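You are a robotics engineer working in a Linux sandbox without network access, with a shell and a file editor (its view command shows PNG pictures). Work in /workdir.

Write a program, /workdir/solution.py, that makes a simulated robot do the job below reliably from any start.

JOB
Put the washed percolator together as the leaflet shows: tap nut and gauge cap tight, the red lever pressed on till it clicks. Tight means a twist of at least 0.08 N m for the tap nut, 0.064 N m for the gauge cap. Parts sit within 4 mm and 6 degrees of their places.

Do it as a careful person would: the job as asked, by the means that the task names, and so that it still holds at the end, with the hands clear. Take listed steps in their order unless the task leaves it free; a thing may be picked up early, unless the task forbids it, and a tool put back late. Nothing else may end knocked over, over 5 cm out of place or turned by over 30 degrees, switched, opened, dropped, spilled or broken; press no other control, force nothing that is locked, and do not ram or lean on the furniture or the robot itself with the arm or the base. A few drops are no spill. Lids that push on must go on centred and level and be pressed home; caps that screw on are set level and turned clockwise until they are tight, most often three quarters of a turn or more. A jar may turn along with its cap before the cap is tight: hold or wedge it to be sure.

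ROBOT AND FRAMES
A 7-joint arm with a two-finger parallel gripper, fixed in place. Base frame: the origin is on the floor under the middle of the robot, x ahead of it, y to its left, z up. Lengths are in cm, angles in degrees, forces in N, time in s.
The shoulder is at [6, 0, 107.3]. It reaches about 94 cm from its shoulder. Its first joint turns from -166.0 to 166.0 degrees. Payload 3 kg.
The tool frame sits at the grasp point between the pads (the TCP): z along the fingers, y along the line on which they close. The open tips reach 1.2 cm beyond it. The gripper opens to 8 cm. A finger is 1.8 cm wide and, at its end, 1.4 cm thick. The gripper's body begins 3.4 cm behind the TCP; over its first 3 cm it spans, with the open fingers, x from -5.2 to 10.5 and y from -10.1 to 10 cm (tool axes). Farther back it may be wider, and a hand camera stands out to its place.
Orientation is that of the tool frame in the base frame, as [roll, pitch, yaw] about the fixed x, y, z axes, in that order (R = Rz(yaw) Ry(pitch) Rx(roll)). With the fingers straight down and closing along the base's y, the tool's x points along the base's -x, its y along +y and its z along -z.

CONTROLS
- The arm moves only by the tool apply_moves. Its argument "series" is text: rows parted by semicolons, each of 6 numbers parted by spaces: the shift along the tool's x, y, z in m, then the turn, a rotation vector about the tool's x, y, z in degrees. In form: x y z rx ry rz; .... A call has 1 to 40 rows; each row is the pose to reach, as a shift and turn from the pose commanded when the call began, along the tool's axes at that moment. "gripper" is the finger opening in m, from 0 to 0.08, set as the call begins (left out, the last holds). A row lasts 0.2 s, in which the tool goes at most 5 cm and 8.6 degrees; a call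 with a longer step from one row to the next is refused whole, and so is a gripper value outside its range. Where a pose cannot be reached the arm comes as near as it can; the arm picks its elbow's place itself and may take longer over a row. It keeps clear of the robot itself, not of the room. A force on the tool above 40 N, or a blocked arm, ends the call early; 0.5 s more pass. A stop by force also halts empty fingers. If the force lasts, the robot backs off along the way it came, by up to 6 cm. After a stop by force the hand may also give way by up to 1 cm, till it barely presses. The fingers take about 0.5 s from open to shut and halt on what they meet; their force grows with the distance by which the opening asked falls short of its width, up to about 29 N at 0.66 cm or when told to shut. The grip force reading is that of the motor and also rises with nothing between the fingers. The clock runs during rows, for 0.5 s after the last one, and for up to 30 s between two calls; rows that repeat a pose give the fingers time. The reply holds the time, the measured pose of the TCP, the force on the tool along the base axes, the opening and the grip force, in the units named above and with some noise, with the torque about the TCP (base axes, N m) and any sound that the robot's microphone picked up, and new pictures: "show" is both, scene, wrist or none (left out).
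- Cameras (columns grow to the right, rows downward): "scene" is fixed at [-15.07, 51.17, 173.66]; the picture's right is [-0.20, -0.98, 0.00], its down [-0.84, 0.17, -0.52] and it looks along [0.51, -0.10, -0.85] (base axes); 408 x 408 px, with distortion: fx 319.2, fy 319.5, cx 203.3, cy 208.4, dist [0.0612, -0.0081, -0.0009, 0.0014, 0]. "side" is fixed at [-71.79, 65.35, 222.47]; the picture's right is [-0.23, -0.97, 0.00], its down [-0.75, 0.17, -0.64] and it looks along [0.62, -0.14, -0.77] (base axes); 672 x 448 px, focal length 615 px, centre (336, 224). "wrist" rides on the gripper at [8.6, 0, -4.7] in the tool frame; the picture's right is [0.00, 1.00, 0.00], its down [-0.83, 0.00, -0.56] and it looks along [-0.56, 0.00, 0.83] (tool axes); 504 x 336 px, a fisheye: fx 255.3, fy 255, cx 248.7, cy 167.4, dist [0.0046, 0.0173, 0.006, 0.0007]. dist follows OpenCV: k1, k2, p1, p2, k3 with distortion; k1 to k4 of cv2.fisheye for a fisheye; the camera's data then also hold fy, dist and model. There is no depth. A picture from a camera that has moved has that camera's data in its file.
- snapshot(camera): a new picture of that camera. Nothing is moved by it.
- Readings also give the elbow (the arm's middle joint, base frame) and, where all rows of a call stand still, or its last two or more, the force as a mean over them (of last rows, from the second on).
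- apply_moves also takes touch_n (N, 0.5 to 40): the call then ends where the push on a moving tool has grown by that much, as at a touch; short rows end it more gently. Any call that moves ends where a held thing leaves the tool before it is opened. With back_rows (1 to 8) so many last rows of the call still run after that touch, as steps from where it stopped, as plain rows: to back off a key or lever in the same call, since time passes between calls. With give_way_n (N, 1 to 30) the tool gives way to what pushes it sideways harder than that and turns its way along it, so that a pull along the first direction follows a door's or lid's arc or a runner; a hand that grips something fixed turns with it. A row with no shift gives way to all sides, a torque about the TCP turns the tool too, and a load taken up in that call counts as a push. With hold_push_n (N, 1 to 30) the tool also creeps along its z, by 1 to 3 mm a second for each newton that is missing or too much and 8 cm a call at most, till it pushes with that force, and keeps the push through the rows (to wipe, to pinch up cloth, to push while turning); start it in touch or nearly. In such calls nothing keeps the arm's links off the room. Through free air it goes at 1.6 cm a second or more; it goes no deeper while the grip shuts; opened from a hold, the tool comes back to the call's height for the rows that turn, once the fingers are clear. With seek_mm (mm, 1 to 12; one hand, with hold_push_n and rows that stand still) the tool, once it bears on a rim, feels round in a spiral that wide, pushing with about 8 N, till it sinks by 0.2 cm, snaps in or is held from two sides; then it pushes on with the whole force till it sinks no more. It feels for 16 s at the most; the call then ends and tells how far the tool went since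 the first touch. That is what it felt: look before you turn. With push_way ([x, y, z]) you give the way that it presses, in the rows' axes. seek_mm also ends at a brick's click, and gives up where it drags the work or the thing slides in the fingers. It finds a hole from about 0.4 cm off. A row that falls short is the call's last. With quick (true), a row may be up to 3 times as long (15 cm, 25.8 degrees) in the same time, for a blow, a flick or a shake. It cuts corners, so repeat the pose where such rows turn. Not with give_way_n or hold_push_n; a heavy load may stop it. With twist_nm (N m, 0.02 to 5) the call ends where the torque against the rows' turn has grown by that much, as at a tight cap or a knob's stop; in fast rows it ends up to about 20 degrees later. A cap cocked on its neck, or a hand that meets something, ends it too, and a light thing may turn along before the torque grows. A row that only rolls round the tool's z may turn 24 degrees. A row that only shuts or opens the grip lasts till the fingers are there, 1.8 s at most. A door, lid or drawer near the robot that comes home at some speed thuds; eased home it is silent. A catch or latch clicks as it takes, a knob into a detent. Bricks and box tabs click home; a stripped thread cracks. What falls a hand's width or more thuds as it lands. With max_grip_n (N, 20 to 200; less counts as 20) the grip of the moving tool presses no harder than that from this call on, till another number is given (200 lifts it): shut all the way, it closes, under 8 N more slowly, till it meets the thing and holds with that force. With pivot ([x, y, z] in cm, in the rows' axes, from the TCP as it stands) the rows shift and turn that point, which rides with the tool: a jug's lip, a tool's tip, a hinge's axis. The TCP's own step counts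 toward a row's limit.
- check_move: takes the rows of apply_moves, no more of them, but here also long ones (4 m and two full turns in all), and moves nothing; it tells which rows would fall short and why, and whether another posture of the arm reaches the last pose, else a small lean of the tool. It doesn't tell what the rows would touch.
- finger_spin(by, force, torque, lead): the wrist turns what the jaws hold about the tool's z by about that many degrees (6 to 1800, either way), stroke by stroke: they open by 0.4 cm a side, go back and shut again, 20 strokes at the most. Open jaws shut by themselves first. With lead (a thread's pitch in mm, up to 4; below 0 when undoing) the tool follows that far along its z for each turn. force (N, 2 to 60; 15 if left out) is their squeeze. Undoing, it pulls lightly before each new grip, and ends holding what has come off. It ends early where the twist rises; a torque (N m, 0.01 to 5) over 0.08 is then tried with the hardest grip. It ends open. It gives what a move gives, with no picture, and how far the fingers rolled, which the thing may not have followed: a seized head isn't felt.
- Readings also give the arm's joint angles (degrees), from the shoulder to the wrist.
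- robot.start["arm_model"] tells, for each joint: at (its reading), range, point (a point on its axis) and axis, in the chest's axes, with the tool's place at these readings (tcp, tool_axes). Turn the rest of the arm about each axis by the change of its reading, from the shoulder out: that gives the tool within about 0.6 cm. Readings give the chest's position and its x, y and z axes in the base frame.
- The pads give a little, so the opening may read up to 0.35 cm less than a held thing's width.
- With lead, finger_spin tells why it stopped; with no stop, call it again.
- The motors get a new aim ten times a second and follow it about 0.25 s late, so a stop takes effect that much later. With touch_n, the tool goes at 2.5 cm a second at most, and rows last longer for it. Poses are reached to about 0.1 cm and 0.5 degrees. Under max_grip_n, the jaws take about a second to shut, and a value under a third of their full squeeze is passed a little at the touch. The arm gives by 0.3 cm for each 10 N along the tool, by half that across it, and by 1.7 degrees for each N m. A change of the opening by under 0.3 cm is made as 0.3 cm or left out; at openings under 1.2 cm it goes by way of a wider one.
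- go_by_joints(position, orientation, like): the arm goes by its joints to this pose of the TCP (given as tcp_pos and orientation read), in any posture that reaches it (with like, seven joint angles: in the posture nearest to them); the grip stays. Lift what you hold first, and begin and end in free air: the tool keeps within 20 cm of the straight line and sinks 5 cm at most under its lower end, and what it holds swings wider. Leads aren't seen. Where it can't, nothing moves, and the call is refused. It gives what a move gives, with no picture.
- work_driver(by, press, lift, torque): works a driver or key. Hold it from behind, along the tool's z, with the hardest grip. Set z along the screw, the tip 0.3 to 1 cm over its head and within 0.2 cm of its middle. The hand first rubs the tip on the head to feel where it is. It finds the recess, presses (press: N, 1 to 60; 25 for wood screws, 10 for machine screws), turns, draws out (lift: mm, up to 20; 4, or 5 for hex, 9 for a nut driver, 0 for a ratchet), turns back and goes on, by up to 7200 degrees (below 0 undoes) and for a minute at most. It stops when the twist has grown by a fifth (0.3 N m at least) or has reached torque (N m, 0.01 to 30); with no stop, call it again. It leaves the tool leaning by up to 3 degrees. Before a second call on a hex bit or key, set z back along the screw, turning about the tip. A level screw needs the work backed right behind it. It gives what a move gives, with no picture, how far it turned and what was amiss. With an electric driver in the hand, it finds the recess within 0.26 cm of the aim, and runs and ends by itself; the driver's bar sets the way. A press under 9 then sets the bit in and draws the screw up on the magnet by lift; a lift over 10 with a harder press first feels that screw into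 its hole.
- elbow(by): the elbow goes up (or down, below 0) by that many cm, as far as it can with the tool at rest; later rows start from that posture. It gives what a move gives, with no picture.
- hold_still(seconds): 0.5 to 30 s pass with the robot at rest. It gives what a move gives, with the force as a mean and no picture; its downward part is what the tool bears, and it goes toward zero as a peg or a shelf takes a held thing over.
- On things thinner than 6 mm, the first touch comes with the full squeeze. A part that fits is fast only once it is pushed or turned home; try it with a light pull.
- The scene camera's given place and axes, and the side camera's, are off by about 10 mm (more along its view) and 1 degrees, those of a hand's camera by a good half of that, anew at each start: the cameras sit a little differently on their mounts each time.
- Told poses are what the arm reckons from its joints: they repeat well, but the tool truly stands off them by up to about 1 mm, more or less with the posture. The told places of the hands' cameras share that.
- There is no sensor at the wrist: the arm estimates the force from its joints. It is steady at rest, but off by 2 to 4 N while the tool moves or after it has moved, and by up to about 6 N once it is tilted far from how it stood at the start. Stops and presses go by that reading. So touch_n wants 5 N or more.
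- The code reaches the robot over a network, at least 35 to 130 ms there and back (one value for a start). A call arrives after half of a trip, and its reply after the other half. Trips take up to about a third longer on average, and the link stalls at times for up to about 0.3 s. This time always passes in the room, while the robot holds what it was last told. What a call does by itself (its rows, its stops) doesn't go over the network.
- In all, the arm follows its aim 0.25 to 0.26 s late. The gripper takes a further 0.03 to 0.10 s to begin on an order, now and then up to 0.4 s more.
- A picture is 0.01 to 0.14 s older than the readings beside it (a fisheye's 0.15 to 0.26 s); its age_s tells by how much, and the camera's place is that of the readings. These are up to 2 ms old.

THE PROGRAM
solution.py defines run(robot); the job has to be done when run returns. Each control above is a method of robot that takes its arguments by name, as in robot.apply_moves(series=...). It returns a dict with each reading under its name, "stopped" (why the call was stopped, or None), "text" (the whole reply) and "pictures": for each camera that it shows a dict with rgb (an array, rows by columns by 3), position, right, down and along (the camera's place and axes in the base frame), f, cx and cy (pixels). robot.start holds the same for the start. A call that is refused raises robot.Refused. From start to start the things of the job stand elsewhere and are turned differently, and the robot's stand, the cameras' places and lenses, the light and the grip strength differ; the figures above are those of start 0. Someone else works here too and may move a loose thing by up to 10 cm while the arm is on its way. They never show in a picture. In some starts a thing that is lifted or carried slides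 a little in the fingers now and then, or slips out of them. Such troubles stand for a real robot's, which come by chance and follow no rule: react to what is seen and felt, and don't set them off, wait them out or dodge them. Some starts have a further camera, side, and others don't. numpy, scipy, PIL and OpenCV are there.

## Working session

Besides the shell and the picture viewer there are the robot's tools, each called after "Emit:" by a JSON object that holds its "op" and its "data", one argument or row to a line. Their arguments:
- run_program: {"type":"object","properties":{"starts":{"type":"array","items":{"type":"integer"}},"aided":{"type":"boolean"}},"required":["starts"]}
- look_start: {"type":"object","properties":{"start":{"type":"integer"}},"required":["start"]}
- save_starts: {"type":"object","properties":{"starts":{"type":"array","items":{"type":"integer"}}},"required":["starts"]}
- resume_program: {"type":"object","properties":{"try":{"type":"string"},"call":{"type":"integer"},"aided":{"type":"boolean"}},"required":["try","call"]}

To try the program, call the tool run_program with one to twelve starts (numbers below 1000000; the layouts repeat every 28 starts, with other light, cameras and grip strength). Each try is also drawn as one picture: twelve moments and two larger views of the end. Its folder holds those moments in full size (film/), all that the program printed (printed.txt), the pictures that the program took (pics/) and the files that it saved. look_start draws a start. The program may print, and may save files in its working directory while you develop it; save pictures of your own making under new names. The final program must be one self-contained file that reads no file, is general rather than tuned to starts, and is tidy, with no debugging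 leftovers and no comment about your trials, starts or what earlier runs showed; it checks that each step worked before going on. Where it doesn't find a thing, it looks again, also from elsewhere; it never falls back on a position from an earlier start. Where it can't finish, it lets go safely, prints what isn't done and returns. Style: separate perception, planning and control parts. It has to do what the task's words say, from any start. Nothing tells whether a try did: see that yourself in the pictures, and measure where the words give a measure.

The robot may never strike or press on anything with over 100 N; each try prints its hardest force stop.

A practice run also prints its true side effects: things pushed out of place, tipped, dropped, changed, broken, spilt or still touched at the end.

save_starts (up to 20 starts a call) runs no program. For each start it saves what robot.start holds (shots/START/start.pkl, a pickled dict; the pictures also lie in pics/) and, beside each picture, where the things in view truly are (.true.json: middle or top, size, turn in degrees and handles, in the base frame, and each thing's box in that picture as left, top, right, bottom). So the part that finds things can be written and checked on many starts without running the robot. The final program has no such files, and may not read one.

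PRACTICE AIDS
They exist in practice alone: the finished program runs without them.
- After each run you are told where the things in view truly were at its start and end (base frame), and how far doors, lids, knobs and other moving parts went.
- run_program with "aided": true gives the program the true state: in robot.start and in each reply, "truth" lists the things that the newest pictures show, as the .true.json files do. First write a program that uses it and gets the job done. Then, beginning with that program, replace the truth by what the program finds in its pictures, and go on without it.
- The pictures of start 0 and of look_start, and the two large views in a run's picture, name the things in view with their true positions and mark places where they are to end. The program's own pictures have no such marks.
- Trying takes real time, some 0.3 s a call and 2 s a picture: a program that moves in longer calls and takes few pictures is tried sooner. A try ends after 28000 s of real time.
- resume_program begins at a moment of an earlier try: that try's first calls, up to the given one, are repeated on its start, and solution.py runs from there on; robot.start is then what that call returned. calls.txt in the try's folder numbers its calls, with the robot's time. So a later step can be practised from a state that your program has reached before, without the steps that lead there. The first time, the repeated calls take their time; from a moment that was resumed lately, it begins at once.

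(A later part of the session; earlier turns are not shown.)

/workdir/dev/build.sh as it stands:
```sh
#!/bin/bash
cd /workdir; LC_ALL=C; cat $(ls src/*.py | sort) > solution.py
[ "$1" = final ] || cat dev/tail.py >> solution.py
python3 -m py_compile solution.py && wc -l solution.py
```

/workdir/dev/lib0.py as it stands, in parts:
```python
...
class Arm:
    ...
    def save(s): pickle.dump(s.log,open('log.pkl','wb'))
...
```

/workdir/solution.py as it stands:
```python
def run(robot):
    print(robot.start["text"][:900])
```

```bash
cd /workdir && dev/build.sh final && awk 'length>120' solution.py | wc -l && diff dev/final_044.py solution.py; cp solution.py dev/final_049.py
```

```text
1838 solution.py
0
984a985,997
> def ways_up(q, start, space, opening, load):
>     """Yields routes straight up out of a tight place, after a step aside where that is needed."""
>     gap = min(space.way_gap([start], opening, load), 0.5)
>     shifts = [AXIS] + [reach * heading(way) for reach in (3, 6) for way in range(0, 360, 20)]
>     for lift, shift in product((24, 20, 16, 12), shifts):
>         aside = start.shifted(shift)
>         step, rise = line(start, aside, 0.8), line(aside, aside.raised(lift))
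>         if (rise[-1].p[2] < CEILING and space.way_gap(step, opening, load) > gap - 0.05
>                 and space.way_gap(rise, opening, load) > 0.5
>                 and np.isfinite(strain(q[None], step + rise, space, slack=0.6)[0])):
>             yield Route([step, rise], rise[-1])
> 
> 
986c999
<     """Yields routes from a cramped posture to an easy one higher up."""
---
>     """Yields routes from a cramped posture or place to an easy one higher up."""
990a1004
>     yield from ways_up(q, start, space, opening, load)
1532,1535c1546,1547
<             if found.quality > (CLEAR if part.wide else LIKELY):
<                 scene.poses[part] = found.pose
<                 return found.pose
<             if pot or again:
---
>             pose = found.pose if found.quality > (CLEAR if part.wide else LIKELY) else None
>             if pot or again or pose and scene.sits_right(part, pose):
1538,1540c1550,1555
<         scene.poses.pop(part, None)
<         scene.last_seen.setdefault(part, seat.p)
<         return None
---
>         if pose:
>             scene.poses[part] = pose
>         else:
>             scene.poses.pop(part, None)
>             scene.last_seen.setdefault(part, seat.p)
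>         return pose
1724a1740,1741
>             if level_distance(arm.pose.p, start.p) > 0.4:
>                 start = Pose(at_height(arm.pose.p, start.p[2]), start.R)
1781c1798
<                 if stuck > 1:
---
>                 if stuck % 3 == 2:
```

Emit:
{"op": "run_program", "data": {
  "starts": [133,134,135,136,137,138,139,140,141,142,143,144]
}}

```text
start 133: the program ran to its end; ended at 1029 s after 379 calls; force stops 0; side effects: none; picture: runs/049_start133/film.png
truly, at the start (base frame, cm): percolator middle [44.1, 47.3, 86.3], turned -45.0 degrees; tap plunger middle [6.8, 60.0, 76.5], turned 99.0 degrees; sight tube middle [54.4, 25.2, 83.1], turned -46.0 degrees; pump stem middle [78.9, 29.0, 82.4], turned -132.0 degrees; filter basket middle [69.4, 35.3, 77.3], turned -46.0 degrees; spreader plate middle [65.7, 17.0, 75.8], turned -46.0 degrees; percolator lid middle [22.6, 75.2, 77.4], turned -47.0 degrees; tap nut middle [8.3, 67.1, 75.7], turned -47.0 degrees; tap lever middle [14.1, 63.7, 75.8], turned -8.0 degrees; gauge cap middle [17.4, 57.3, 76.3], turned -47.0 degrees
truly, at the end (base frame, cm): percolator middle [44.1, 47.2, 86.3], turned -45.0 degrees; tap plunger middle [34.8, 37.8, 85.8], turned 158.0 degrees; sight tube middle [47.2, 36.8, 91.9], turned -16.0 degrees; pump stem middle [47.1, 50.3, 89.6], turned -87.0 degrees; filter basket middle [47.1, 50.3, 91.7], turned 6.0 degrees; spreader plate middle [47.1, 50.2, 95.2], turned 29.0 degrees; percolator lid middle [47.1, 50.3, 100.4], turned 15.0 degrees; tap nut middle [34.8, 37.8, 86.1], turned 9.0 degrees; tap lever middle [34.8, 37.8, 89.4], turned -44.0 degrees; gauge cap middle [47.2, 36.8, 99.2], turned -76.0 degrees
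tap nut: the tap nut is no longer where it was
The percolator is put together.

start 134: the program ran to its end; ended at 908 s after 363 calls; force stops 0; side effects: none; picture: runs/049_start134/film.png
truly, at the start (base frame, cm): percolator middle [37.7, 41.1, 86.3], turned -42.0 degrees; tap plunger middle [3.1, 59.3, 77.2], turned -7.0 degrees; sight tube middle [45.3, 16.7, 83.1], turned -45.0 degrees; pump stem middle [74.3, 36.3, 81.6], turned -97.0 degrees; filter basket middle [62.4, 25.6, 77.3], turned 48.0 degrees; spreader plate middle [56.7, 8.8, 75.8], turned -45.0 degrees; percolator lid middle [18.4, 64.7, 77.4], turned -45.0 degrees; tap nut middle [7.9, 54.6, 75.7], turned 115.0 degrees; tap lever middle [-4.0, 53.6, 74.9], turned -177.0 degrees; gauge cap middle [16.2, 46.5, 76.3], turned -136.0 degrees
truly, at the end (base frame, cm): percolator middle [37.6, 40.7, 86.3], turned -42.0 degrees; tap plunger middle [28.8, 30.9, 85.8], turned 12.0 degrees; sight tube middle [41.1, 30.4, 91.9], turned -12.0 degrees; filter basket middle [40.6, 43.8, 91.7], turned 51.0 degrees; spreader plate middle [40.6, 43.8, 95.2], turned 18.0 degrees; percolator lid middle [40.5, 44.0, 100.4], turned -72.0 degrees; tap nut middle [28.8, 31.0, 86.1], turned -173.0 degrees; tap lever middle [28.8, 30.9, 89.4], turned 138.0 degrees; gauge cap middle [41.2, 30.4, 99.2], turned 176.0 degrees
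The percolator is put together.

start 135: the program ran to its end; ended at 992 s after 400 calls; force stops 0; side effects: none; picture: runs/049_start135/film.png
truly, at the start (base frame, cm): percolator middle [35.3, 39.3, 86.3], turned -43.0 degrees; tap plunger middle [-4.3, 57.1, 77.2], turned -108.0 degrees; sight tube middle [44.5, 16.6, 83.1], turned -48.0 degrees; pump stem middle [79.1, 39.8, 81.6], turned -113.0 degrees; filter basket middle [59.8, 26.3, 77.3], turned -48.0 degrees; spreader plate middle [55.6, 8.1, 75.8], turned -48.0 degrees; percolator lid middle [14.8, 67.1, 77.4], turned -35.0 degrees; tap nut middle [2.6, 56.1, 75.7], turned -35.0 degrees; tap lever middle [7.8, 54.7, 75.8], turned 30.0 degrees; gauge cap middle [12.1, 47.2, 76.3], turned -24.0 degrees; teal parts tray middle [57.7, 17.0, 75.9], turned -48.0 degrees
truly, at the end (base frame, cm): percolator middle [35.3, 39.0, 86.3], turned -43.0 degrees; tap plunger middle [26.4, 29.3, 85.8], turned -91.0 degrees; sight tube middle [38.8, 28.8, 91.9], turned -16.0 degrees; pump stem middle [38.2, 42.3, 89.6], turned -94.0 degrees; filter basket middle [38.3, 42.2, 91.7], turned -60.0 degrees; spreader plate middle [38.2, 42.2, 95.2], turned 75.0 degrees; percolator lid middle [38.1, 42.2, 100.4], turned -47.0 degrees; tap nut middle [26.4, 29.3, 86.1], turned 36.0 degrees; tap lever middle [26.4, 29.3, 89.4], turned -43.0 degrees; gauge cap middle [38.8, 28.7, 99.2], turned 34.0 degrees
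gauge cap: the gauge cap is no longer where it was
The percolator is put together.

start 136: the program ran to its end; ended at 943 s after 342 calls; force stops 0; side effects: none; picture: runs/049_start136/film.png
truly, at the start (base frame, cm): percolator middle [41.0, 44.5, 86.3], turned -45.0 degrees; tap plunger middle [0.1, 67.0, 77.2], turned -47.0 degrees; sight tube middle [52.5, 16.7, 83.1], turned -35.0 degrees; pump stem middle [78.6, 23.5, 82.4], turned -35.0 degrees; filter basket middle [65.1, 29.6, 77.3], turned -35.0 degrees; spreader plate middle [65.1, 10.9, 75.8], turned -35.0 degrees; percolator lid middle [18.6, 70.8, 77.4], turned -47.0 degrees; tap nut middle [4.4, 62.5, 75.7], turned -47.0 degrees; tap lever middle [9.1, 57.4, 77.1], turned -47.0 degrees; gauge cap middle [13.4, 55.6, 76.3], turned -73.0 degrees
truly, at the end (base frame, cm): percolator middle [40.9, 44.3, 86.3], turned -45.0 degrees; tap plunger middle [31.5, 35.1, 85.8], turned -32.0 degrees; sight tube middle [43.9, 33.9, 91.9], turned 9.0 degrees; pump stem middle [43.9, 47.4, 89.6], turned 25.0 degrees; filter basket middle [43.9, 47.4, 91.7], turned -22.0 degrees; spreader plate middle [43.8, 47.4, 95.2], turned 43.0 degrees; percolator lid middle [44.0, 47.4, 100.4], turned 13.0 degrees; tap nut middle [31.5, 35.1, 86.1], turned 22.0 degrees; tap lever middle [31.5, 35.1, 89.4], turned -45.0 degrees; gauge cap middle [43.9, 33.9, 99.2], turned -101.0 degrees
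spreader plate: the spreader plate is no longer where it was
The percolator is put together.

start 137: the program ran to its end; ended at 929 s after 332 calls; force stops 0; side effects: none; picture: runs/049_start137/film.png
truly, at the start (base frame, cm): percolator middle [68.6, 2.5, 86.3], turned -88.0 degrees; tap plunger middle [53.1, 47.2, 76.5], turned -141.0 degrees; sight tube middle [59.2, -21.5, 83.1], turned -86.0 degrees; pump stem middle [77.2, -39.4, 82.4], turned -134.0 degrees; filter basket middle [78.1, -27.1, 77.3], turned 87.0 degrees; spreader plate middle [62.6, -35.0, 75.8], turned -86.0 degrees; percolator lid middle [74.3, 35.5, 77.4], turned -180.0 degrees; tap nut middle [58.7, 37.4, 75.7], turned -92.0 degrees; tap lever middle [58.5, 30.5, 77.1], turned -92.0 degrees; gauge cap middle [57.1, 25.4, 76.3], turned 17.0 degrees; blue parts tray middle [69.8, 33.4, 74.5], turned -92.0 degrees
truly, at the end (base frame, cm): percolator middle [68.5, 2.5, 86.3], turned -88.0 degrees; tap plunger middle [55.3, 2.0, 85.8], turned -110.0 degrees; sight tube middle [63.6, -7.3, 91.9], turned -24.0 degrees; pump stem middle [72.8, 2.6, 89.6], turned -117.0 degrees; filter basket middle [72.8, 2.6, 91.7], turned 132.0 degrees; spreader plate middle [72.7, 2.6, 95.2], turned -35.0 degrees; percolator lid middle [72.9, 2.7, 100.4], turned -118.0 degrees; tap nut middle [55.4, 2.0, 86.1], turned -5.0 degrees; tap lever middle [55.3, 2.0, 89.4], turned -88.0 degrees; gauge cap middle [63.6, -7.2, 99.2], turned -9.0 degrees
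The percolator is put together.

start 138: the program ran to its end; ended at 1008 s after 396 calls; force stops 0; side effects: none; picture: runs/049_start138/film.png
truly, at the start (base frame, cm): percolator middle [48.0, 44.5, 86.3], turned -45.0 degrees; tap plunger middle [16.4, 54.4, 77.2], turned 142.0 degrees; sight tube middle [54.6, 21.2, 83.1], turned -48.0 degrees; pump stem middle [81.7, 35.0, 81.6], turned -48.0 degrees; filter basket middle [69.8, 30.9, 77.3], turned -48.0 degrees; spreader plate middle [65.6, 12.7, 75.8], turned -48.0 degrees; percolator lid middle [29.6, 68.8, 77.4], turned -48.0 degrees; tap nut middle [19.1, 58.3, 75.7], turned -47.0 degrees; tap lever middle [18.8, 46.9, 75.0], turned 150.0 degrees; gauge cap middle [24.2, 50.9, 76.3], turned -48.0 degrees; blue parts tray middle [26.1, 65.6, 74.5], turned -48.0 degrees
truly, at the end (base frame, cm): percolator middle [48.0, 44.4, 86.3], turned -45.0 degrees; tap plunger middle [38.7, 35.0, 85.8], turned -172.0 degrees; sight tube middle [51.0, 33.9, 91.9], turned 43.0 degrees; pump stem middle [51.0, 47.4, 89.6], turned -77.0 degrees; filter basket middle [51.1, 47.4, 91.7], turned 27.0 degrees; spreader plate middle [51.1, 47.4, 95.2], turned 2.0 degrees; percolator lid middle [51.1, 47.5, 100.4], turned 13.0 degrees; tap nut middle [38.7, 35.1, 86.1], turned 23.0 degrees; tap lever middle [38.7, 35.0, 89.4], turned -45.0 degrees; gauge cap middle [51.1, 33.9, 99.2], turned -59.0 degrees
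tap lever: a part slipped out of the fingers
spreader plate: a part slipped out of the fingers
The percolator is put together.

start 139: the program ran to its end; ended at 923 s after 346 calls; force stops 0; side effects: none; picture: runs/049_start139/film.png
truly, at the start (base frame, cm): percolator middle [48.0, 44.5, 86.3], turned -45.0 degrees; tap plunger middle [17.8, 48.2, 76.4], turned 56.0 degrees; sight tube middle [55.6, 20.4, 83.1], turned -46.0 degrees; pump stem middle [78.5, 49.3, 81.6], turned -20.0 degrees; filter basket middle [70.5, 30.6, 77.3], turned -46.0 degrees; spreader plate middle [66.9, 12.3, 75.8], turned -46.0 degrees; percolator lid middle [29.8, 69.3, 77.4], turned -41.0 degrees; tap nut middle [15.3, 59.4, 75.7], turned -45.0 degrees; tap lever middle [18.9, 54.6, 75.8], turned 140.0 degrees; gauge cap middle [23.1, 51.2, 76.3], turned 58.0 degrees
truly, at the end (base frame, cm): percolator middle [48.0, 44.4, 86.3], turned -45.0 degrees; tap plunger middle [38.7, 35.2, 85.8], turned 102.0 degrees; sight tube middle [51.1, 33.9, 91.9], turned 105.0 degrees; pump stem middle [51.1, 47.4, 89.6], turned -38.0 degrees; filter basket middle [51.2, 47.5, 91.7], turned -1.0 degrees; spreader plate middle [51.1, 47.5, 95.2], turned 0.0 degrees; percolator lid middle [50.9, 47.5, 100.4], turned 19.0 degrees; tap nut middle [38.7, 35.1, 86.1], turned -5.0 degrees; tap lever middle [38.7, 35.2, 89.4], turned -45.0 degrees; gauge cap middle [51.0, 34.0, 99.2], turned 45.0 degrees
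The percolator is put together.

start 140: the program ran to its end; ended at 1037 s after 388 calls; force stops 0; side effects: none; picture: runs/049_start140/film.png
truly, at the start (base frame, cm): percolator middle [48.0, 37.4, 86.3], turned -45.0 degrees; tap plunger middle [5.5, 53.4, 77.2], turned -120.0 degrees; sight tube middle [55.0, 12.6, 83.1], turned -44.0 degrees; pump stem middle [88.4, 32.8, 81.6], turned 115.0 degrees; filter basket middle [69.5, 23.3, 77.3], turned -44.0 degrees; spreader plate middle [66.6, 4.9, 75.8], turned -44.0 degrees; percolator lid middle [26.9, 60.1, 77.4], turned -40.0 degrees; tap nut middle [12.2, 52.9, 75.7], turned -81.0 degrees; tap lever middle [20.3, 47.2, 75.8], turned 4.0 degrees; gauge cap middle [23.3, 44.1, 76.3], turned -27.0 degrees; blue parts tray middle [23.8, 56.5, 74.5], turned -40.0 degrees
truly, at the end (base frame, cm): percolator middle [48.0, 37.3, 86.3], turned -45.0 degrees; tap plunger middle [38.5, 28.1, 85.8], turned -107.0 degrees; sight tube middle [51.0, 26.9, 91.9], turned 1.0 degrees; pump stem middle [51.0, 40.4, 89.6], turned 82.0 degrees; filter basket middle [51.1, 40.4, 91.7], turned 7.0 degrees; spreader plate middle [51.0, 40.3, 95.2], turned 3.0 degrees; percolator lid middle [51.0, 40.3, 100.4], turned -55.0 degrees; tap nut middle [38.6, 28.1, 86.1], turned 3.0 degrees; tap lever middle [38.5, 28.1, 89.4], turned -45.0 degrees; gauge cap middle [50.9, 26.9, 99.2], turned 51.0 degrees
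filter basket: the filter basket is no longer where it was
The percolator is put together.

start 141: the program ran to its end; ended at 815 s after 318 calls; force stops 0; side effects: none; picture: runs/049_start141/film.png
truly, at the start (base frame, cm): percolator middle [48.0, 37.4, 86.3], turned -45.0 degrees; tap plunger middle [9.5, 50.1, 77.2], turned -18.0 degrees; sight tube middle [54.4, 13.4, 83.1], turned -43.0 degrees; pump stem middle [85.6, 34.4, 81.6], turned -139.0 degrees; filter basket middle [68.7, 24.4, 77.3], turned -43.0 degrees; spreader plate middle [66.1, 5.9, 75.8], turned -43.0 degrees; percolator lid middle [27.1, 60.4, 77.4], turned -40.0 degrees; tap nut middle [14.1, 50.4, 75.7], turned -40.0 degrees; tap lever middle [19.4, 46.0, 77.1], turned -40.0 degrees; gauge cap middle [25.2, 42.8, 76.3], turned 89.0 degrees
truly, at the end (base frame, cm): percolator middle [48.0, 37.3, 86.3], turned -45.0 degrees; tap plunger middle [38.6, 28.1, 85.8], turned 13.0 degrees; sight tube middle [51.0, 26.9, 91.9], turned 2.0 degrees; pump stem middle [51.0, 40.4, 89.6], turned -154.0 degrees; filter basket middle [51.0, 40.5, 91.7], turned 17.0 degrees; spreader plate middle [51.0, 40.4, 95.2], turned 2.0 degrees; percolator lid middle [51.0, 40.4, 100.4], turned 35.0 degrees; tap nut middle [38.6, 28.1, 86.1], turned 45.0 degrees; tap lever middle [38.6, 28.1, 89.4], turned -45.0 degrees; gauge cap middle [51.0, 26.9, 99.2], turned 90.0 degrees
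The percolator is put together.

start 142: the program ran to its end; ended at 1026 s after 367 calls; force stops 0; side effects: none; picture: runs/049_start142/film.png
truly, at the start (base frame, cm): percolator middle [49.6, 39.4, 86.3], turned -44.0 degrees; tap plunger middle [14.3, 51.5, 76.4], turned 42.0 degrees; sight tube middle [61.7, 14.3, 83.1], turned -41.0 degrees; pump stem middle [87.5, 19.8, 82.4], turned -68.0 degrees; filter basket middle [75.6, 25.9, 77.3], turned -41.0 degrees; spreader plate middle [73.7, 7.3, 75.8], turned -41.0 degrees; percolator lid middle [32.7, 64.6, 77.4], turned -45.0 degrees; tap nut middle [18.8, 55.9, 75.7], turned -45.0 degrees; tap lever middle [13.2, 59.7, 75.8], turned 94.0 degrees; gauge cap middle [29.3, 45.3, 76.3], turned -94.0 degrees; blue parts tray middle [29.3, 61.2, 74.5], turned -45.0 degrees
truly, at the end (base frame, cm): percolator middle [49.5, 39.2, 86.3], turned -43.0 degrees; tap plunger middle [40.4, 29.7, 85.8], turned 75.0 degrees; sight tube middle [52.9, 28.9, 91.9], turned 5.0 degrees; pump stem middle [52.5, 42.3, 89.6], turned -95.0 degrees; filter basket middle [52.5, 42.3, 91.7], turned 18.0 degrees; spreader plate middle [52.5, 42.3, 95.2], turned 9.0 degrees; percolator lid middle [52.4, 42.4, 100.4], turned -73.0 degrees; tap nut middle [40.5, 29.7, 86.1], turned 39.0 degrees; tap lever middle [40.4, 29.7, 89.4], turned -44.0 degrees; gauge cap middle [52.9, 28.9, 99.2], turned -120.0 degrees
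spreader plate: the spreader plate is no longer where it was
The percolator is put together.

start 143: the program ran to its end; ended at 971 s after 364 calls; force stops 0; side effects: none; picture: runs/049_start143/film.png
truly, at the start (base frame, cm): percolator middle [52.4, 2.1, 86.3], turned -90.0 degrees; tap plunger middle [36.7, 38.5, 76.4], turned -156.0 degrees; sight tube middle [45.4, -24.2, 83.1], turned -80.0 degrees; pump stem middle [67.9, -39.4, 82.4], turned 97.0 degrees; filter basket middle [63.5, -24.1, 77.3], turned -80.0 degrees; spreader plate middle [50.2, -37.3, 75.8], turned -80.0 degrees; percolator lid middle [58.0, 36.4, 77.5], turned 84.0 degrees; tap nut middle [42.2, 33.7, 75.7], turned -75.0 degrees; tap lever middle [35.5, 44.9, 74.9], turned -179.0 degrees; gauge cap middle [41.2, 24.7, 76.3], turned -171.0 degrees; blue parts tray middle [54.5, 32.6, 74.5], turned -89.0 degrees
truly, at the end (base frame, cm): percolator middle [52.3, 2.0, 86.3], turned -90.0 degrees; tap plunger middle [39.1, 2.0, 85.8], turned -141.0 degrees; sight tube middle [47.1, -7.5, 91.9], turned -50.0 degrees; pump stem middle [56.6, 2.1, 89.6], turned 157.0 degrees; filter basket middle [56.6, 2.0, 91.7], turned -64.0 degrees; spreader plate middle [56.5, 2.1, 95.2], turned -20.0 degrees; percolator lid middle [56.6, 2.2, 100.4], turned 55.0 degrees; tap nut middle [39.2, 2.0, 86.1], turned 9.0 degrees; tap lever middle [39.1, 2.0, 89.4], turned 90.0 degrees; gauge cap middle [47.1, -7.5, 99.2], turned -149.0 degrees
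The percolator is put together.

start 144: the program ran to its end; ended at 994 s after 368 calls; force stops 0; side effects: none; picture: runs/049_start144/film.png
truly, at the start (base frame, cm): percolator middle [44.5, 41.0, 86.3], turned -45.0 degrees; tap plunger middle [11.3, 48.0, 76.5], turned 149.0 degrees; sight tube middle [56.3, 15.2, 83.1], turned -35.0 degrees; pump stem middle [79.6, 22.6, 82.4], turned 67.0 degrees; filter basket middle [68.9, 28.1, 77.3], turned -35.0 degrees; spreader plate middle [69.0, 9.4, 75.8], turned -35.0 degrees; percolator lid middle [25.7, 64.6, 77.4], turned -45.0 degrees; tap nut middle [8.9, 58.1, 75.7], turned -42.0 degrees; tap lever middle [3.7, 63.7, 75.7], turned 135.0 degrees; gauge cap middle [19.1, 49.2, 76.3], turned 127.0 degrees; blue parts tray middle [22.3, 61.2, 74.5], turned -45.0 degrees
truly, at the end (base frame, cm): percolator middle [44.5, 40.9, 86.3], turned -45.0 degrees; tap plunger middle [35.1, 31.6, 85.8], turned 180.0 degrees; sight tube middle [47.5, 30.4, 91.9], turned 10.0 degrees; pump stem middle [47.5, 43.9, 89.6], turned 97.0 degrees; filter basket middle [47.4, 43.9, 91.7], turned -35.0 degrees; spreader plate middle [47.4, 44.0, 95.2], turned 10.0 degrees; percolator lid middle [47.5, 43.9, 100.4], turned 14.0 degrees; tap nut middle [35.1, 31.6, 86.1], turned 42.0 degrees; tap lever middle [35.1, 31.6, 89.4], turned 135.0 degrees; gauge cap middle [47.5, 30.4, 99.2], turned 99.0 degrees
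tap nut: the tap nut is no longer where it was
The percolator is put together.
```

View /workdir/runs/049_start134/film.png

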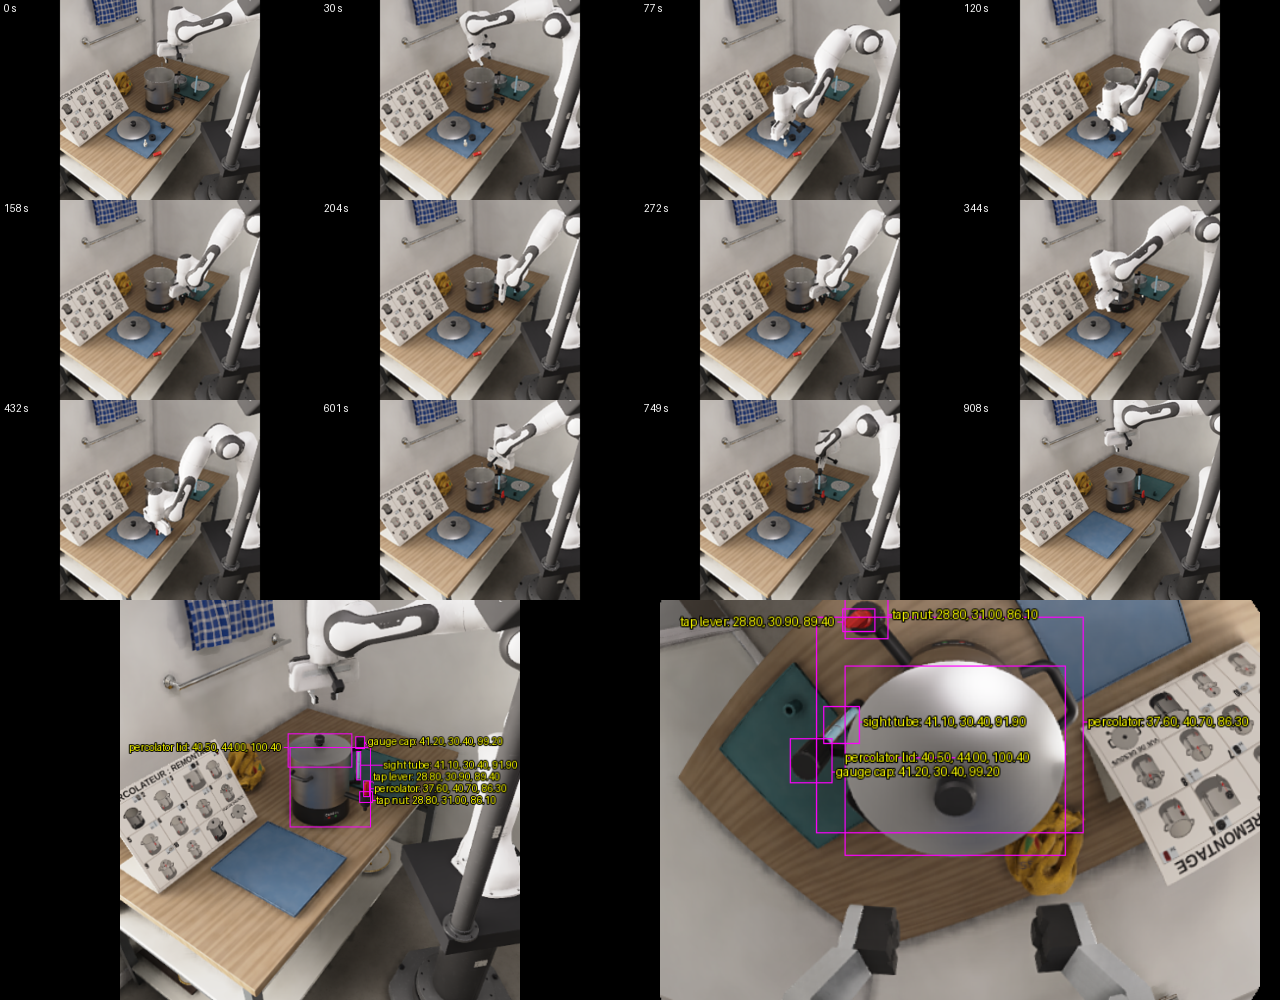

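View /workdir/runs/049_start138/film.png

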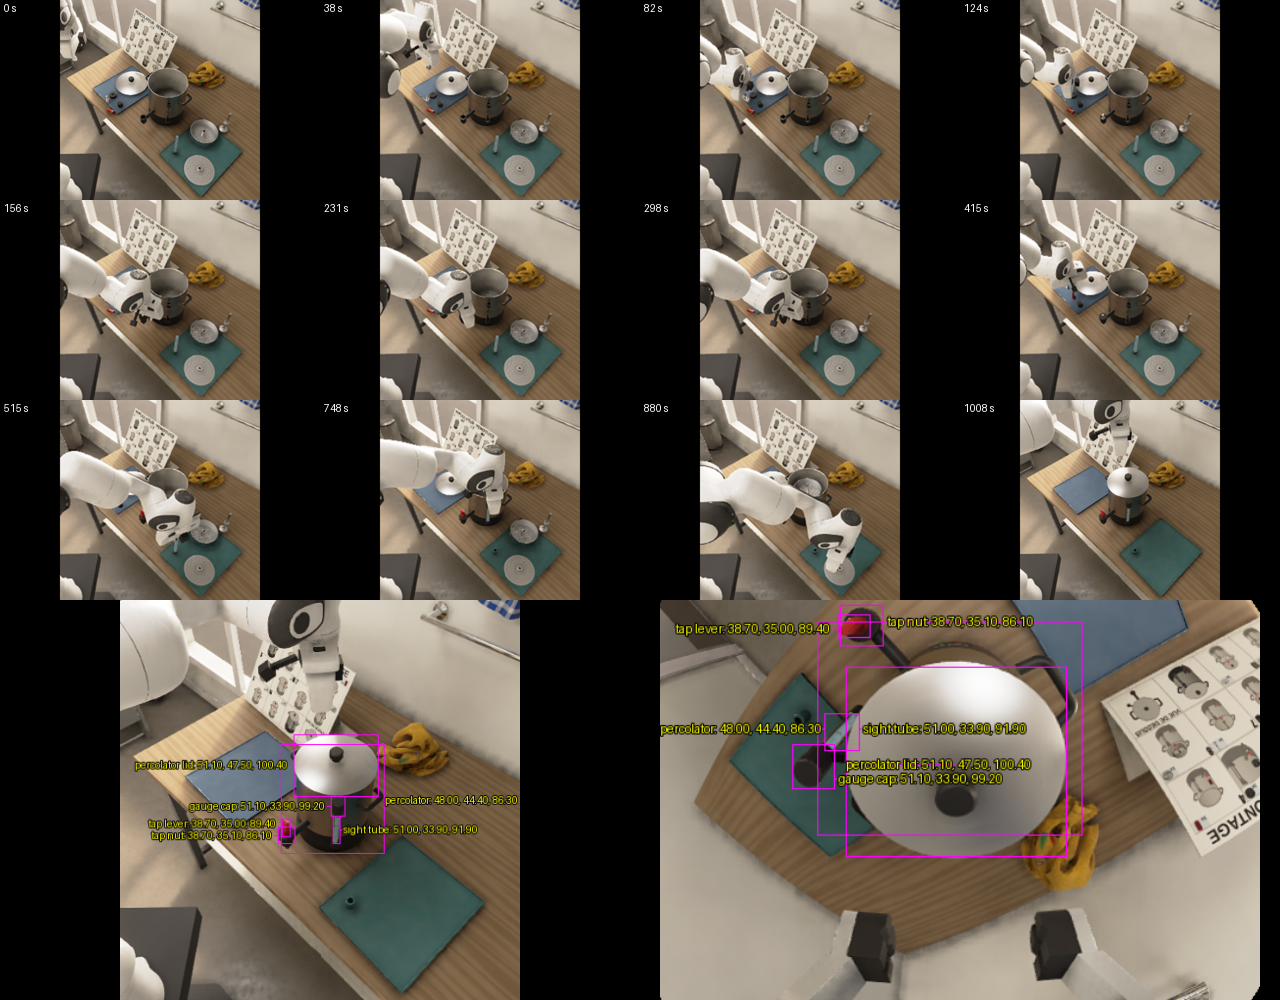

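```bash
cd /workdir && python3 - <<'EOF'
import glob,re
from PIL import Image
f='runs/049_start134'
ps=sorted(glob.glob(f+'/pics/*wrist.png'))
sel=ps[-22:-10]
W=Image.new('RGB',(336*4,224*3))
for i,p in enumerate(sel): W.paste(Image.open(p).convert('RGB').resize((336,224)),(i%4*336,i//4*224))
W.save('/tmp/m134.png'); print([p[-13:-10] for p in sel])
EOF
```

```text
['320', '323', '325', '330', '337', '339', '348', '352', '354', '356', '359', '366']
```

Emit:
{"op": "run_program", "data": {
  "starts": [145,146,147,148,149,150,151,152,153,154,155,156]
}}

```text
start 145: the program ran to its end; ended at 1079 s after 424 calls; force stops 0; side effects: none; picture: runs/050_start145/film.png
truly, at the start (base frame, cm): percolator middle [47.2, 36.4, 86.3], turned -45.0 degrees; tap plunger middle [5.0, 54.1, 76.4], turned -35.0 degrees; sight tube middle [55.2, 14.1, 83.1], turned -45.0 degrees; pump stem middle [86.4, 32.1, 81.6], turned -42.0 degrees; filter basket middle [69.9, 24.6, 77.3], turned -45.0 degrees; spreader plate middle [66.6, 6.2, 75.8], turned -45.0 degrees; percolator lid middle [29.2, 61.0, 77.4], turned -45.0 degrees; tap nut middle [15.3, 52.3, 75.7], turned -45.0 degrees; tap lever middle [8.1, 58.3, 76.1], turned -45.0 degrees; gauge cap middle [26.4, 41.9, 76.3], turned -64.0 degrees; blue parts tray middle [25.8, 57.6, 74.5], turned -45.0 degrees
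truly, at the end (base frame, cm): percolator middle [47.1, 36.3, 86.3], turned -45.0 degrees; tap plunger middle [37.9, 26.9, 85.8], turned -49.0 degrees; sight tube middle [50.3, 25.9, 91.9], turned -60.0 degrees; pump stem middle [50.2, 39.3, 89.6], turned -43.0 degrees; filter basket middle [50.3, 39.3, 91.7], turned -42.0 degrees; spreader plate middle [50.1, 39.3, 95.2], turned -3.0 degrees; percolator lid middle [50.0, 39.4, 100.4], turned -57.0 degrees; tap nut middle [37.9, 26.9, 86.1], turned 32.0 degrees; tap lever middle [37.9, 26.9, 89.4], turned 135.0 degrees; gauge cap middle [50.3, 25.8, 99.2], turned -96.0 degrees
spreader plate: the spreader plate is no longer where it was
percolator lid: a part slipped out of the fingers
percolator lid: a part slipped out of the fingers
The percolator is put together.

start 146: the program ran to its end; ended at 1085 s after 406 calls; force stops 0; side effects: none; picture: runs/050_start146/film.png
truly, at the start (base frame, cm): percolator middle [40.7, 37.3, 86.3], turned -43.0 degrees; tap plunger middle [2.7, 56.0, 77.2], turned -37.0 degrees; sight tube middle [48.1, 14.1, 83.1], turned -45.0 degrees; pump stem middle [68.4, 37.7, 81.6], turned -116.0 degrees; filter basket middle [62.8, 24.6, 77.3], turned -45.0 degrees; spreader plate middle [59.5, 6.2, 75.8], turned -45.0 degrees; percolator lid middle [20.4, 62.6, 77.4], turned -37.0 degrees; tap nut middle [5.9, 50.6, 75.7], turned -108.0 degrees; tap lever middle [13.3, 45.5, 75.8], turned 106.0 degrees; gauge cap middle [13.0, 36.5, 75.5], turned 138.0 degrees; blue parts tray middle [17.5, 58.8, 74.5], turned -37.0 degrees
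truly, at the end (base frame, cm): percolator middle [40.6, 37.1, 86.3], turned -43.0 degrees; tap plunger middle [31.6, 27.4, 85.8], turned -20.0 degrees; sight tube middle [44.0, 26.7, 91.9], turned 2.0 degrees; pump stem middle [43.5, 40.3, 89.6], turned -54.0 degrees; filter basket middle [43.6, 40.2, 91.7], turned -13.0 degrees; spreader plate middle [43.5, 40.2, 95.2], turned 2.0 degrees; percolator lid middle [43.5, 40.3, 100.4], turned -65.0 degrees; tap nut middle [31.6, 27.5, 86.1], turned -21.0 degrees; tap lever middle [31.6, 27.4, 89.4], turned -43.0 degrees; gauge cap middle [44.0, 26.8, 99.2], turned 98.0 degrees
The percolator is put together.

start 147: the program ran to its end; ended at 1102 s after 473 calls; force stops 0; side effects: none; picture: runs/050_start147/film.png
truly, at the start (base frame, cm): percolator middle [44.5, 33.9, 86.3], turned -45.0 degrees; tap plunger middle [5.1, 47.2, 76.4], turned 10.0 degrees; sight tube middle [53.8, 11.4, 83.1], turned -45.0 degrees; pump stem middle [79.2, 10.0, 82.4], turned 71.0 degrees; filter basket middle [68.4, 21.9, 77.3], turned -45.0 degrees; spreader plate middle [65.3, 3.5, 75.8], turned -45.0 degrees; percolator lid middle [22.1, 60.4, 77.4], turned 41.0 degrees; tap nut middle [8.1, 53.3, 75.7], turned -55.0 degrees; tap lever middle [11.1, 46.8, 75.7], turned 1.0 degrees; gauge cap middle [15.7, 42.3, 76.3], turned -55.0 degrees; teal parts tray middle [66.9, 12.5, 75.9], turned -45.0 degrees
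truly, at the end (base frame, cm): percolator middle [44.4, 33.6, 86.3], turned -46.0 degrees; tap plunger middle [35.1, 24.4, 85.8], turned 26.0 degrees; sight tube middle [47.4, 23.2, 91.9], turned -11.0 degrees; pump stem middle [47.6, 36.7, 89.6], turned 124.0 degrees; filter basket middle [47.5, 36.7, 91.7], turned 24.0 degrees; spreader plate middle [47.5, 36.7, 95.2], turned 0.0 degrees; percolator lid middle [47.4, 36.7, 100.4], turned 11.0 degrees; tap nut middle [35.0, 24.4, 86.1], turned 28.0 degrees; tap lever middle [35.1, 24.4, 89.4], turned -45.0 degrees; gauge cap middle [47.4, 23.2, 99.2], turned 3.0 degrees
sight tube: a part slipped out of the fingers
pump stem: it does not go on
spreader plate: a part slipped out of the fingers
The percolator is put together.

start 148: the program ran to its end; ended at 1012 s after 357 calls; force stops 0; side effects: none; picture: runs/050_start148/film.png
truly, at the start (base frame, cm): percolator middle [48.7, 31.2, 86.3], turned -44.0 degrees; tap plunger middle [15.1, 58.5, 77.2], turned 74.0 degrees; sight tube middle [59.0, 9.1, 83.1], turned -47.0 degrees; pump stem middle [89.9, 24.4, 81.6], turned 8.0 degrees; filter basket middle [74.0, 19.1, 77.3], turned -47.0 degrees; spreader plate middle [70.2, 0.8, 75.8], turned -47.0 degrees; percolator lid middle [32.0, 58.0, 77.4], turned -53.0 degrees; tap nut middle [15.7, 49.2, 75.7], turned 11.0 degrees; tap lever middle [12.4, 54.4, 75.7], turned -9.0 degrees; gauge cap middle [24.9, 40.7, 76.3], turned -53.0 degrees; blue parts tray middle [28.1, 55.1, 74.5], turned -53.0 degrees
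truly, at the end (base frame, cm): percolator middle [48.7, 31.1, 86.3], turned -44.0 degrees; tap plunger middle [39.5, 21.6, 85.8], turned 90.0 degrees; sight tube middle [51.9, 20.7, 91.9], turned -1.0 degrees; pump stem middle [51.7, 34.2, 89.6], turned -22.0 degrees; filter basket middle [51.7, 34.2, 91.7], turned -14.0 degrees; spreader plate middle [51.7, 34.2, 95.2], turned -1.0 degrees; percolator lid middle [51.6, 34.2, 100.4], turned -82.0 degrees; tap nut middle [39.5, 21.7, 86.1], turned 97.0 degrees; tap lever middle [39.5, 21.6, 89.4], turned -44.0 degrees; gauge cap middle [51.9, 20.7, 99.2], turned -82.0 degrees
The percolator is put together.

start 149: the program ran to its end; ended at 961 s after 364 calls; force stops 0; side effects: none; picture: runs/050_start149/film.png
truly, at the start (base frame, cm): percolator middle [70.4, 7.5, 86.3], turned -90.0 degrees; tap plunger middle [52.0, 33.9, 76.4], turned -37.0 degrees; sight tube middle [59.7, -14.5, 83.1], turned -92.0 degrees; pump stem middle [77.0, -33.7, 82.4], turned 18.0 degrees; filter basket middle [77.4, -18.0, 77.3], turned -92.0 degrees; spreader plate middle [61.8, -28.3, 75.8], turned -92.0 degrees; percolator lid middle [75.2, 39.3, 77.5], turned 83.0 degrees; tap nut middle [57.8, 41.2, 75.7], turned -90.0 degrees; tap lever middle [50.3, 25.4, 74.9], turned 176.0 degrees; gauge cap middle [59.4, 26.1, 76.3], turned 26.0 degrees; teal parts tray middle [69.4, -23.3, 75.9], turned -92.0 degrees
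truly, at the end (base frame, cm): percolator middle [70.4, 7.5, 86.3], turned -90.0 degrees; tap plunger middle [57.1, 7.4, 85.8], turned 24.0 degrees; sight tube middle [65.1, -2.0, 91.9], turned -85.0 degrees; pump stem middle [74.6, 7.5, 89.6], turned 78.0 degrees; filter basket middle [74.6, 7.5, 91.7], turned -40.0 degrees; spreader plate middle [74.6, 7.5, 95.2], turned -31.0 degrees; percolator lid middle [74.7, 7.6, 100.4], turned 144.0 degrees; tap nut middle [57.2, 7.5, 86.1], turned -5.0 degrees; tap lever middle [57.1, 7.4, 89.4], turned -90.0 degrees; gauge cap middle [65.1, -2.1, 99.2], turned 102.0 degrees
The percolator is put together.

start 150: the program ran to its end; ended at 912 s after 339 calls; force stops 0; side effects: none; picture: runs/050_start150/film.png
truly, at the start (base frame, cm): percolator middle [51.6, 48.0, 86.3], turned -45.0 degrees; tap plunger middle [25.2, 48.0, 76.4], turned 159.0 degrees; sight tube middle [62.5, 24.2, 83.1], turned -38.0 degrees; pump stem middle [90.7, 29.1, 82.4], turned -123.0 degrees; filter basket middle [75.8, 36.5, 77.3], turned -38.0 degrees; spreader plate middle [74.9, 17.8, 75.8], turned -38.0 degrees; percolator lid middle [33.0, 72.5, 77.4], turned -44.0 degrees; tap nut middle [14.2, 67.7, 75.7], turned -3.0 degrees; tap lever middle [23.9, 61.9, 75.8], turned 174.0 degrees; gauge cap middle [28.8, 54.3, 76.3], turned -44.0 degrees; blue parts tray middle [29.7, 69.1, 74.5], turned -44.0 degrees
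truly, at the end (base frame, cm): percolator middle [51.4, 47.7, 86.3], turned -47.0 degrees; tap plunger middle [41.9, 38.7, 85.8], turned -165.0 degrees; sight tube middle [54.2, 37.2, 91.9], turned 5.0 degrees; pump stem middle [54.6, 50.7, 89.6], turned -124.0 degrees; filter basket middle [54.7, 50.7, 91.7], turned -8.0 degrees; spreader plate middle [54.6, 50.6, 95.2], turned -7.0 degrees; percolator lid middle [54.6, 50.6, 100.4], turned 32.0 degrees; tap nut middle [41.9, 38.6, 86.1], turned 79.0 degrees; tap lever middle [41.9, 38.7, 89.4], turned -49.0 degrees; gauge cap middle [54.2, 37.1, 99.2], turned 31.0 degrees
The percolator is put together.

start 151: the program ran to its end; ended at 967 s after 371 calls; force stops 0; side effects: none; picture: runs/050_start151/film.png
truly, at the start (base frame, cm): percolator middle [47.4, 36.5, 86.3], turned -45.0 degrees; tap plunger middle [6.0, 57.4, 77.2], turned 83.0 degrees; sight tube middle [56.5, 12.4, 83.1], turned -45.0 degrees; pump stem middle [81.2, 43.8, 81.6], turned 53.0 degrees; filter basket middle [71.3, 22.8, 77.3], turned -45.0 degrees; spreader plate middle [67.9, 4.4, 75.8], turned -45.0 degrees; percolator lid middle [27.2, 61.2, 77.4], turned -52.0 degrees; tap nut middle [12.4, 54.2, 75.7], turned -52.0 degrees; tap lever middle [10.0, 60.7, 75.8], turned 19.0 degrees; gauge cap middle [18.1, 43.7, 76.3], turned 117.0 degrees; blue parts tray middle [23.4, 58.2, 74.5], turned -52.0 degrees
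truly, at the end (base frame, cm): percolator middle [47.4, 36.2, 86.3], turned -45.0 degrees; tap plunger middle [38.1, 26.9, 85.8], turned 99.0 degrees; sight tube middle [50.4, 25.8, 91.9], turned -30.0 degrees; pump stem middle [50.4, 39.3, 89.6], turned 53.0 degrees; filter basket middle [50.4, 39.4, 91.7], turned 15.0 degrees; spreader plate middle [50.4, 39.4, 95.2], turned 0.0 degrees; percolator lid middle [50.4, 39.3, 100.4], turned -66.0 degrees; tap nut middle [38.0, 26.9, 86.1], turned -14.0 degrees; tap lever middle [38.1, 26.9, 89.4], turned -45.0 degrees; gauge cap middle [50.4, 25.8, 99.2], turned 88.0 degrees
The percolator is put together.

start 152: the program ran to its end; ended at 961 s after 366 calls; force stops 0; side effects: none; picture: runs/050_start152/film.png
truly, at the start (base frame, cm): percolator middle [48.0, 37.4, 86.3], turned -45.0 degrees; tap plunger middle [4.9, 56.9, 77.3], turned -178.0 degrees; sight tube middle [59.4, 10.6, 83.1], turned -35.0 degrees; pump stem middle [82.2, 19.9, 82.4], turned 55.0 degrees; filter basket middle [72.0, 23.6, 77.3], turned -35.0 degrees; spreader plate middle [72.1, 4.9, 75.8], turned -35.0 degrees; percolator lid middle [25.4, 64.3, 77.4], turned -36.0 degrees; tap nut middle [14.1, 51.8, 75.7], turned 53.0 degrees; tap lever middle [11.7, 56.8, 75.8], turned -98.0 degrees; gauge cap middle [23.7, 45.6, 76.3], turned -36.0 degrees
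truly, at the end (base frame, cm): percolator middle [48.0, 37.3, 86.3], turned -45.0 degrees; tap plunger middle [38.7, 28.0, 85.8], turned -163.0 degrees; sight tube middle [51.0, 26.9, 91.9], turned 11.0 degrees; pump stem middle [51.1, 40.4, 89.6], turned 85.0 degrees; filter basket middle [51.0, 40.4, 91.7], turned 26.0 degrees; spreader plate middle [51.1, 40.3, 95.2], turned 26.0 degrees; percolator lid middle [51.0, 40.4, 100.4], turned 24.0 degrees; tap nut middle [38.7, 28.0, 86.1], turned 138.0 degrees; tap lever middle [38.7, 28.0, 89.4], turned 135.0 degrees; gauge cap middle [51.0, 26.9, 99.2], turned -63.0 degrees
The percolator is put together.

start 153: the program ran to its end; ended at 1000 s after 361 calls; force stops 0; side effects: none; picture: runs/050_start153/film.png
truly, at the start (base frame, cm): percolator middle [50.2, 40.7, 86.3], turned -44.0 degrees; tap plunger middle [12.3, 63.0, 77.3], turned 98.0 degrees; sight tube middle [59.0, 17.9, 83.1], turned -49.0 degrees; pump stem middle [88.0, 18.6, 82.4], turned 80.0 degrees; filter basket middle [74.4, 27.4, 77.3], turned -49.0 degrees; spreader plate middle [70.0, 9.3, 75.8], turned -49.0 degrees; percolator lid middle [32.4, 66.2, 77.4], turned -44.0 degrees; tap nut middle [18.6, 57.3, 75.7], turned -44.0 degrees; tap lever middle [16.9, 50.0, 75.7], turned -134.0 degrees; gauge cap middle [28.1, 48.0, 76.3], turned -44.0 degrees
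truly, at the end (base frame, cm): percolator middle [50.2, 40.6, 86.3], turned -45.0 degrees; tap plunger middle [41.1, 31.2, 85.8], turned 115.0 degrees; sight tube middle [53.4, 30.1, 91.9], turned 13.0 degrees; pump stem middle [53.3, 43.8, 89.6], turned 67.0 degrees; filter basket middle [53.3, 43.8, 91.7], turned -59.0 degrees; spreader plate middle [53.3, 43.7, 95.2], turned 12.0 degrees; percolator lid middle [53.1, 43.6, 100.4], turned -58.0 degrees; tap nut middle [41.0, 31.2, 86.1], turned 10.0 degrees; tap lever middle [41.1, 31.2, 89.4], turned -44.0 degrees; gauge cap middle [53.4, 30.2, 99.2], turned -72.0 degrees
The percolator is put together.

start 154: the program ran to its end; ended at 860 s after 318 calls; force stops 0; side effects: none; picture: runs/050_start154/film.png
truly, at the start (base frame, cm): percolator middle [59.9, -2.4, 86.3], turned -90.0 degrees; tap plunger middle [43.9, 40.7, 77.3], turned -106.0 degrees; sight tube middle [52.0, -27.2, 83.1], turned -87.0 degrees; pump stem middle [72.0, -44.0, 82.4], turned 98.0 degrees; filter basket middle [69.9, -29.3, 77.3], turned -87.0 degrees; spreader plate middle [55.2, -40.8, 75.8], turned -87.0 degrees; percolator lid middle [63.1, 30.5, 77.4], turned -84.0 degrees; tap nut middle [48.6, 30.9, 75.7], turned 21.0 degrees; tap lever middle [47.5, 25.7, 77.1], turned -84.0 degrees; gauge cap middle [47.9, 18.1, 76.3], turned 157.0 degrees; teal parts tray middle [62.4, -35.2, 75.9], turned -87.0 degrees
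truly, at the end (base frame, cm): percolator middle [59.8, -2.5, 86.3], turned -90.0 degrees; tap plunger middle [46.6, -2.6, 85.8], turned -90.0 degrees; sight tube middle [54.7, -12.1, 91.9], turned -57.0 degrees; pump stem middle [64.1, -2.4, 89.6], turned 158.0 degrees; filter basket middle [64.2, -2.4, 91.7], turned -26.0 degrees; spreader plate middle [64.1, -2.4, 95.2], turned 3.0 degrees; percolator lid middle [64.1, -2.4, 100.4], turned -23.0 degrees; tap nut middle [46.7, -2.6, 86.1], turned 2.0 degrees; tap lever middle [46.6, -2.6, 89.4], turned -89.0 degrees; gauge cap middle [54.7, -12.1, 99.2], turned 131.0 degrees
The percolator is put together.

start 155: the program ran to its end; ended at 940 s after 369 calls; force stops 0; side effects: none; picture: runs/050_start155/film.png
truly, at the start (base frame, cm): percolator middle [54.7, 44.6, 86.3], turned -43.0 degrees; tap plunger middle [17.1, 66.0, 77.2], turned 151.0 degrees; sight tube middle [67.6, 20.4, 83.1], turned -42.0 degrees; pump stem middle [91.3, 21.5, 82.4], turned -18.0 degrees; filter basket middle [81.8, 31.5, 77.3], turned -42.0 degrees; spreader plate middle [79.5, 13.0, 75.8], turned -42.0 degrees; percolator lid middle [34.4, 67.5, 77.4], turned -43.0 degrees; tap nut middle [22.0, 57.9, 75.7], turned 41.0 degrees; tap lever middle [25.3, 52.0, 75.8], turned -108.0 degrees; gauge cap middle [33.1, 48.9, 76.3], turned -81.0 degrees
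truly, at the end (base frame, cm): percolator middle [54.7, 44.3, 86.3], turned -43.0 degrees; tap plunger middle [45.8, 34.7, 85.8], turned -177.0 degrees; sight tube middle [58.2, 34.0, 91.9], turned -25.0 degrees; pump stem middle [57.7, 47.6, 89.6], turned -31.0 degrees; filter basket middle [57.7, 47.5, 91.7], turned 19.0 degrees; spreader plate middle [57.6, 47.6, 95.2], turned 4.0 degrees; percolator lid middle [57.6, 47.6, 100.4], turned -70.0 degrees; tap nut middle [45.7, 34.7, 86.1], turned 143.0 degrees; tap lever middle [45.8, 34.7, 89.4], turned -44.0 degrees; gauge cap middle [58.1, 34.0, 99.2], turned -94.0 degrees
The percolator is put together.

start 156: the program ran to its end; ended at 1042 s after 396 calls; force stops 0; side effects: none; picture: runs/050_start156/film.png
truly, at the start (base frame, cm): percolator middle [51.6, 33.9, 86.3], turned -45.0 degrees; tap plunger middle [7.6, 53.2, 76.4], turned -178.0 degrees; sight tube middle [58.7, 10.6, 83.1], turned -45.0 degrees; pump stem middle [85.6, 42.1, 81.6], turned 99.0 degrees; filter basket middle [73.4, 21.1, 77.3], turned -45.0 degrees; spreader plate middle [70.1, 2.7, 75.8], turned -45.0 degrees; percolator lid middle [32.7, 57.5, 77.4], turned -45.0 degrees; tap nut middle [15.3, 52.1, 75.7], turned -28.0 degrees; tap lever middle [25.0, 46.7, 75.8], turned 57.0 degrees; gauge cap middle [26.9, 37.2, 76.3], turned -146.0 degrees; blue parts tray middle [29.3, 54.1, 74.5], turned -45.0 degrees
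truly, at the end (base frame, cm): percolator middle [51.5, 33.8, 86.3], turned -45.0 degrees; tap plunger middle [42.2, 24.5, 85.8], turned -164.0 degrees; sight tube middle [54.5, 23.3, 91.9], turned 16.0 degrees; pump stem middle [54.7, 36.8, 89.6], turned -167.0 degrees; filter basket middle [54.7, 36.9, 91.7], turned 0.0 degrees; spreader plate middle [54.6, 36.8, 95.2], turned 15.0 degrees; percolator lid middle [54.7, 36.8, 100.4], turned 30.0 degrees; tap nut middle [42.2, 24.6, 86.1], turned 72.0 degrees; tap lever middle [42.2, 24.5, 89.4], turned -45.0 degrees; gauge cap middle [54.5, 23.4, 99.2], turned -54.0 degrees
tap nut: the tap nut is no longer where it was
The percolator is put together.
```

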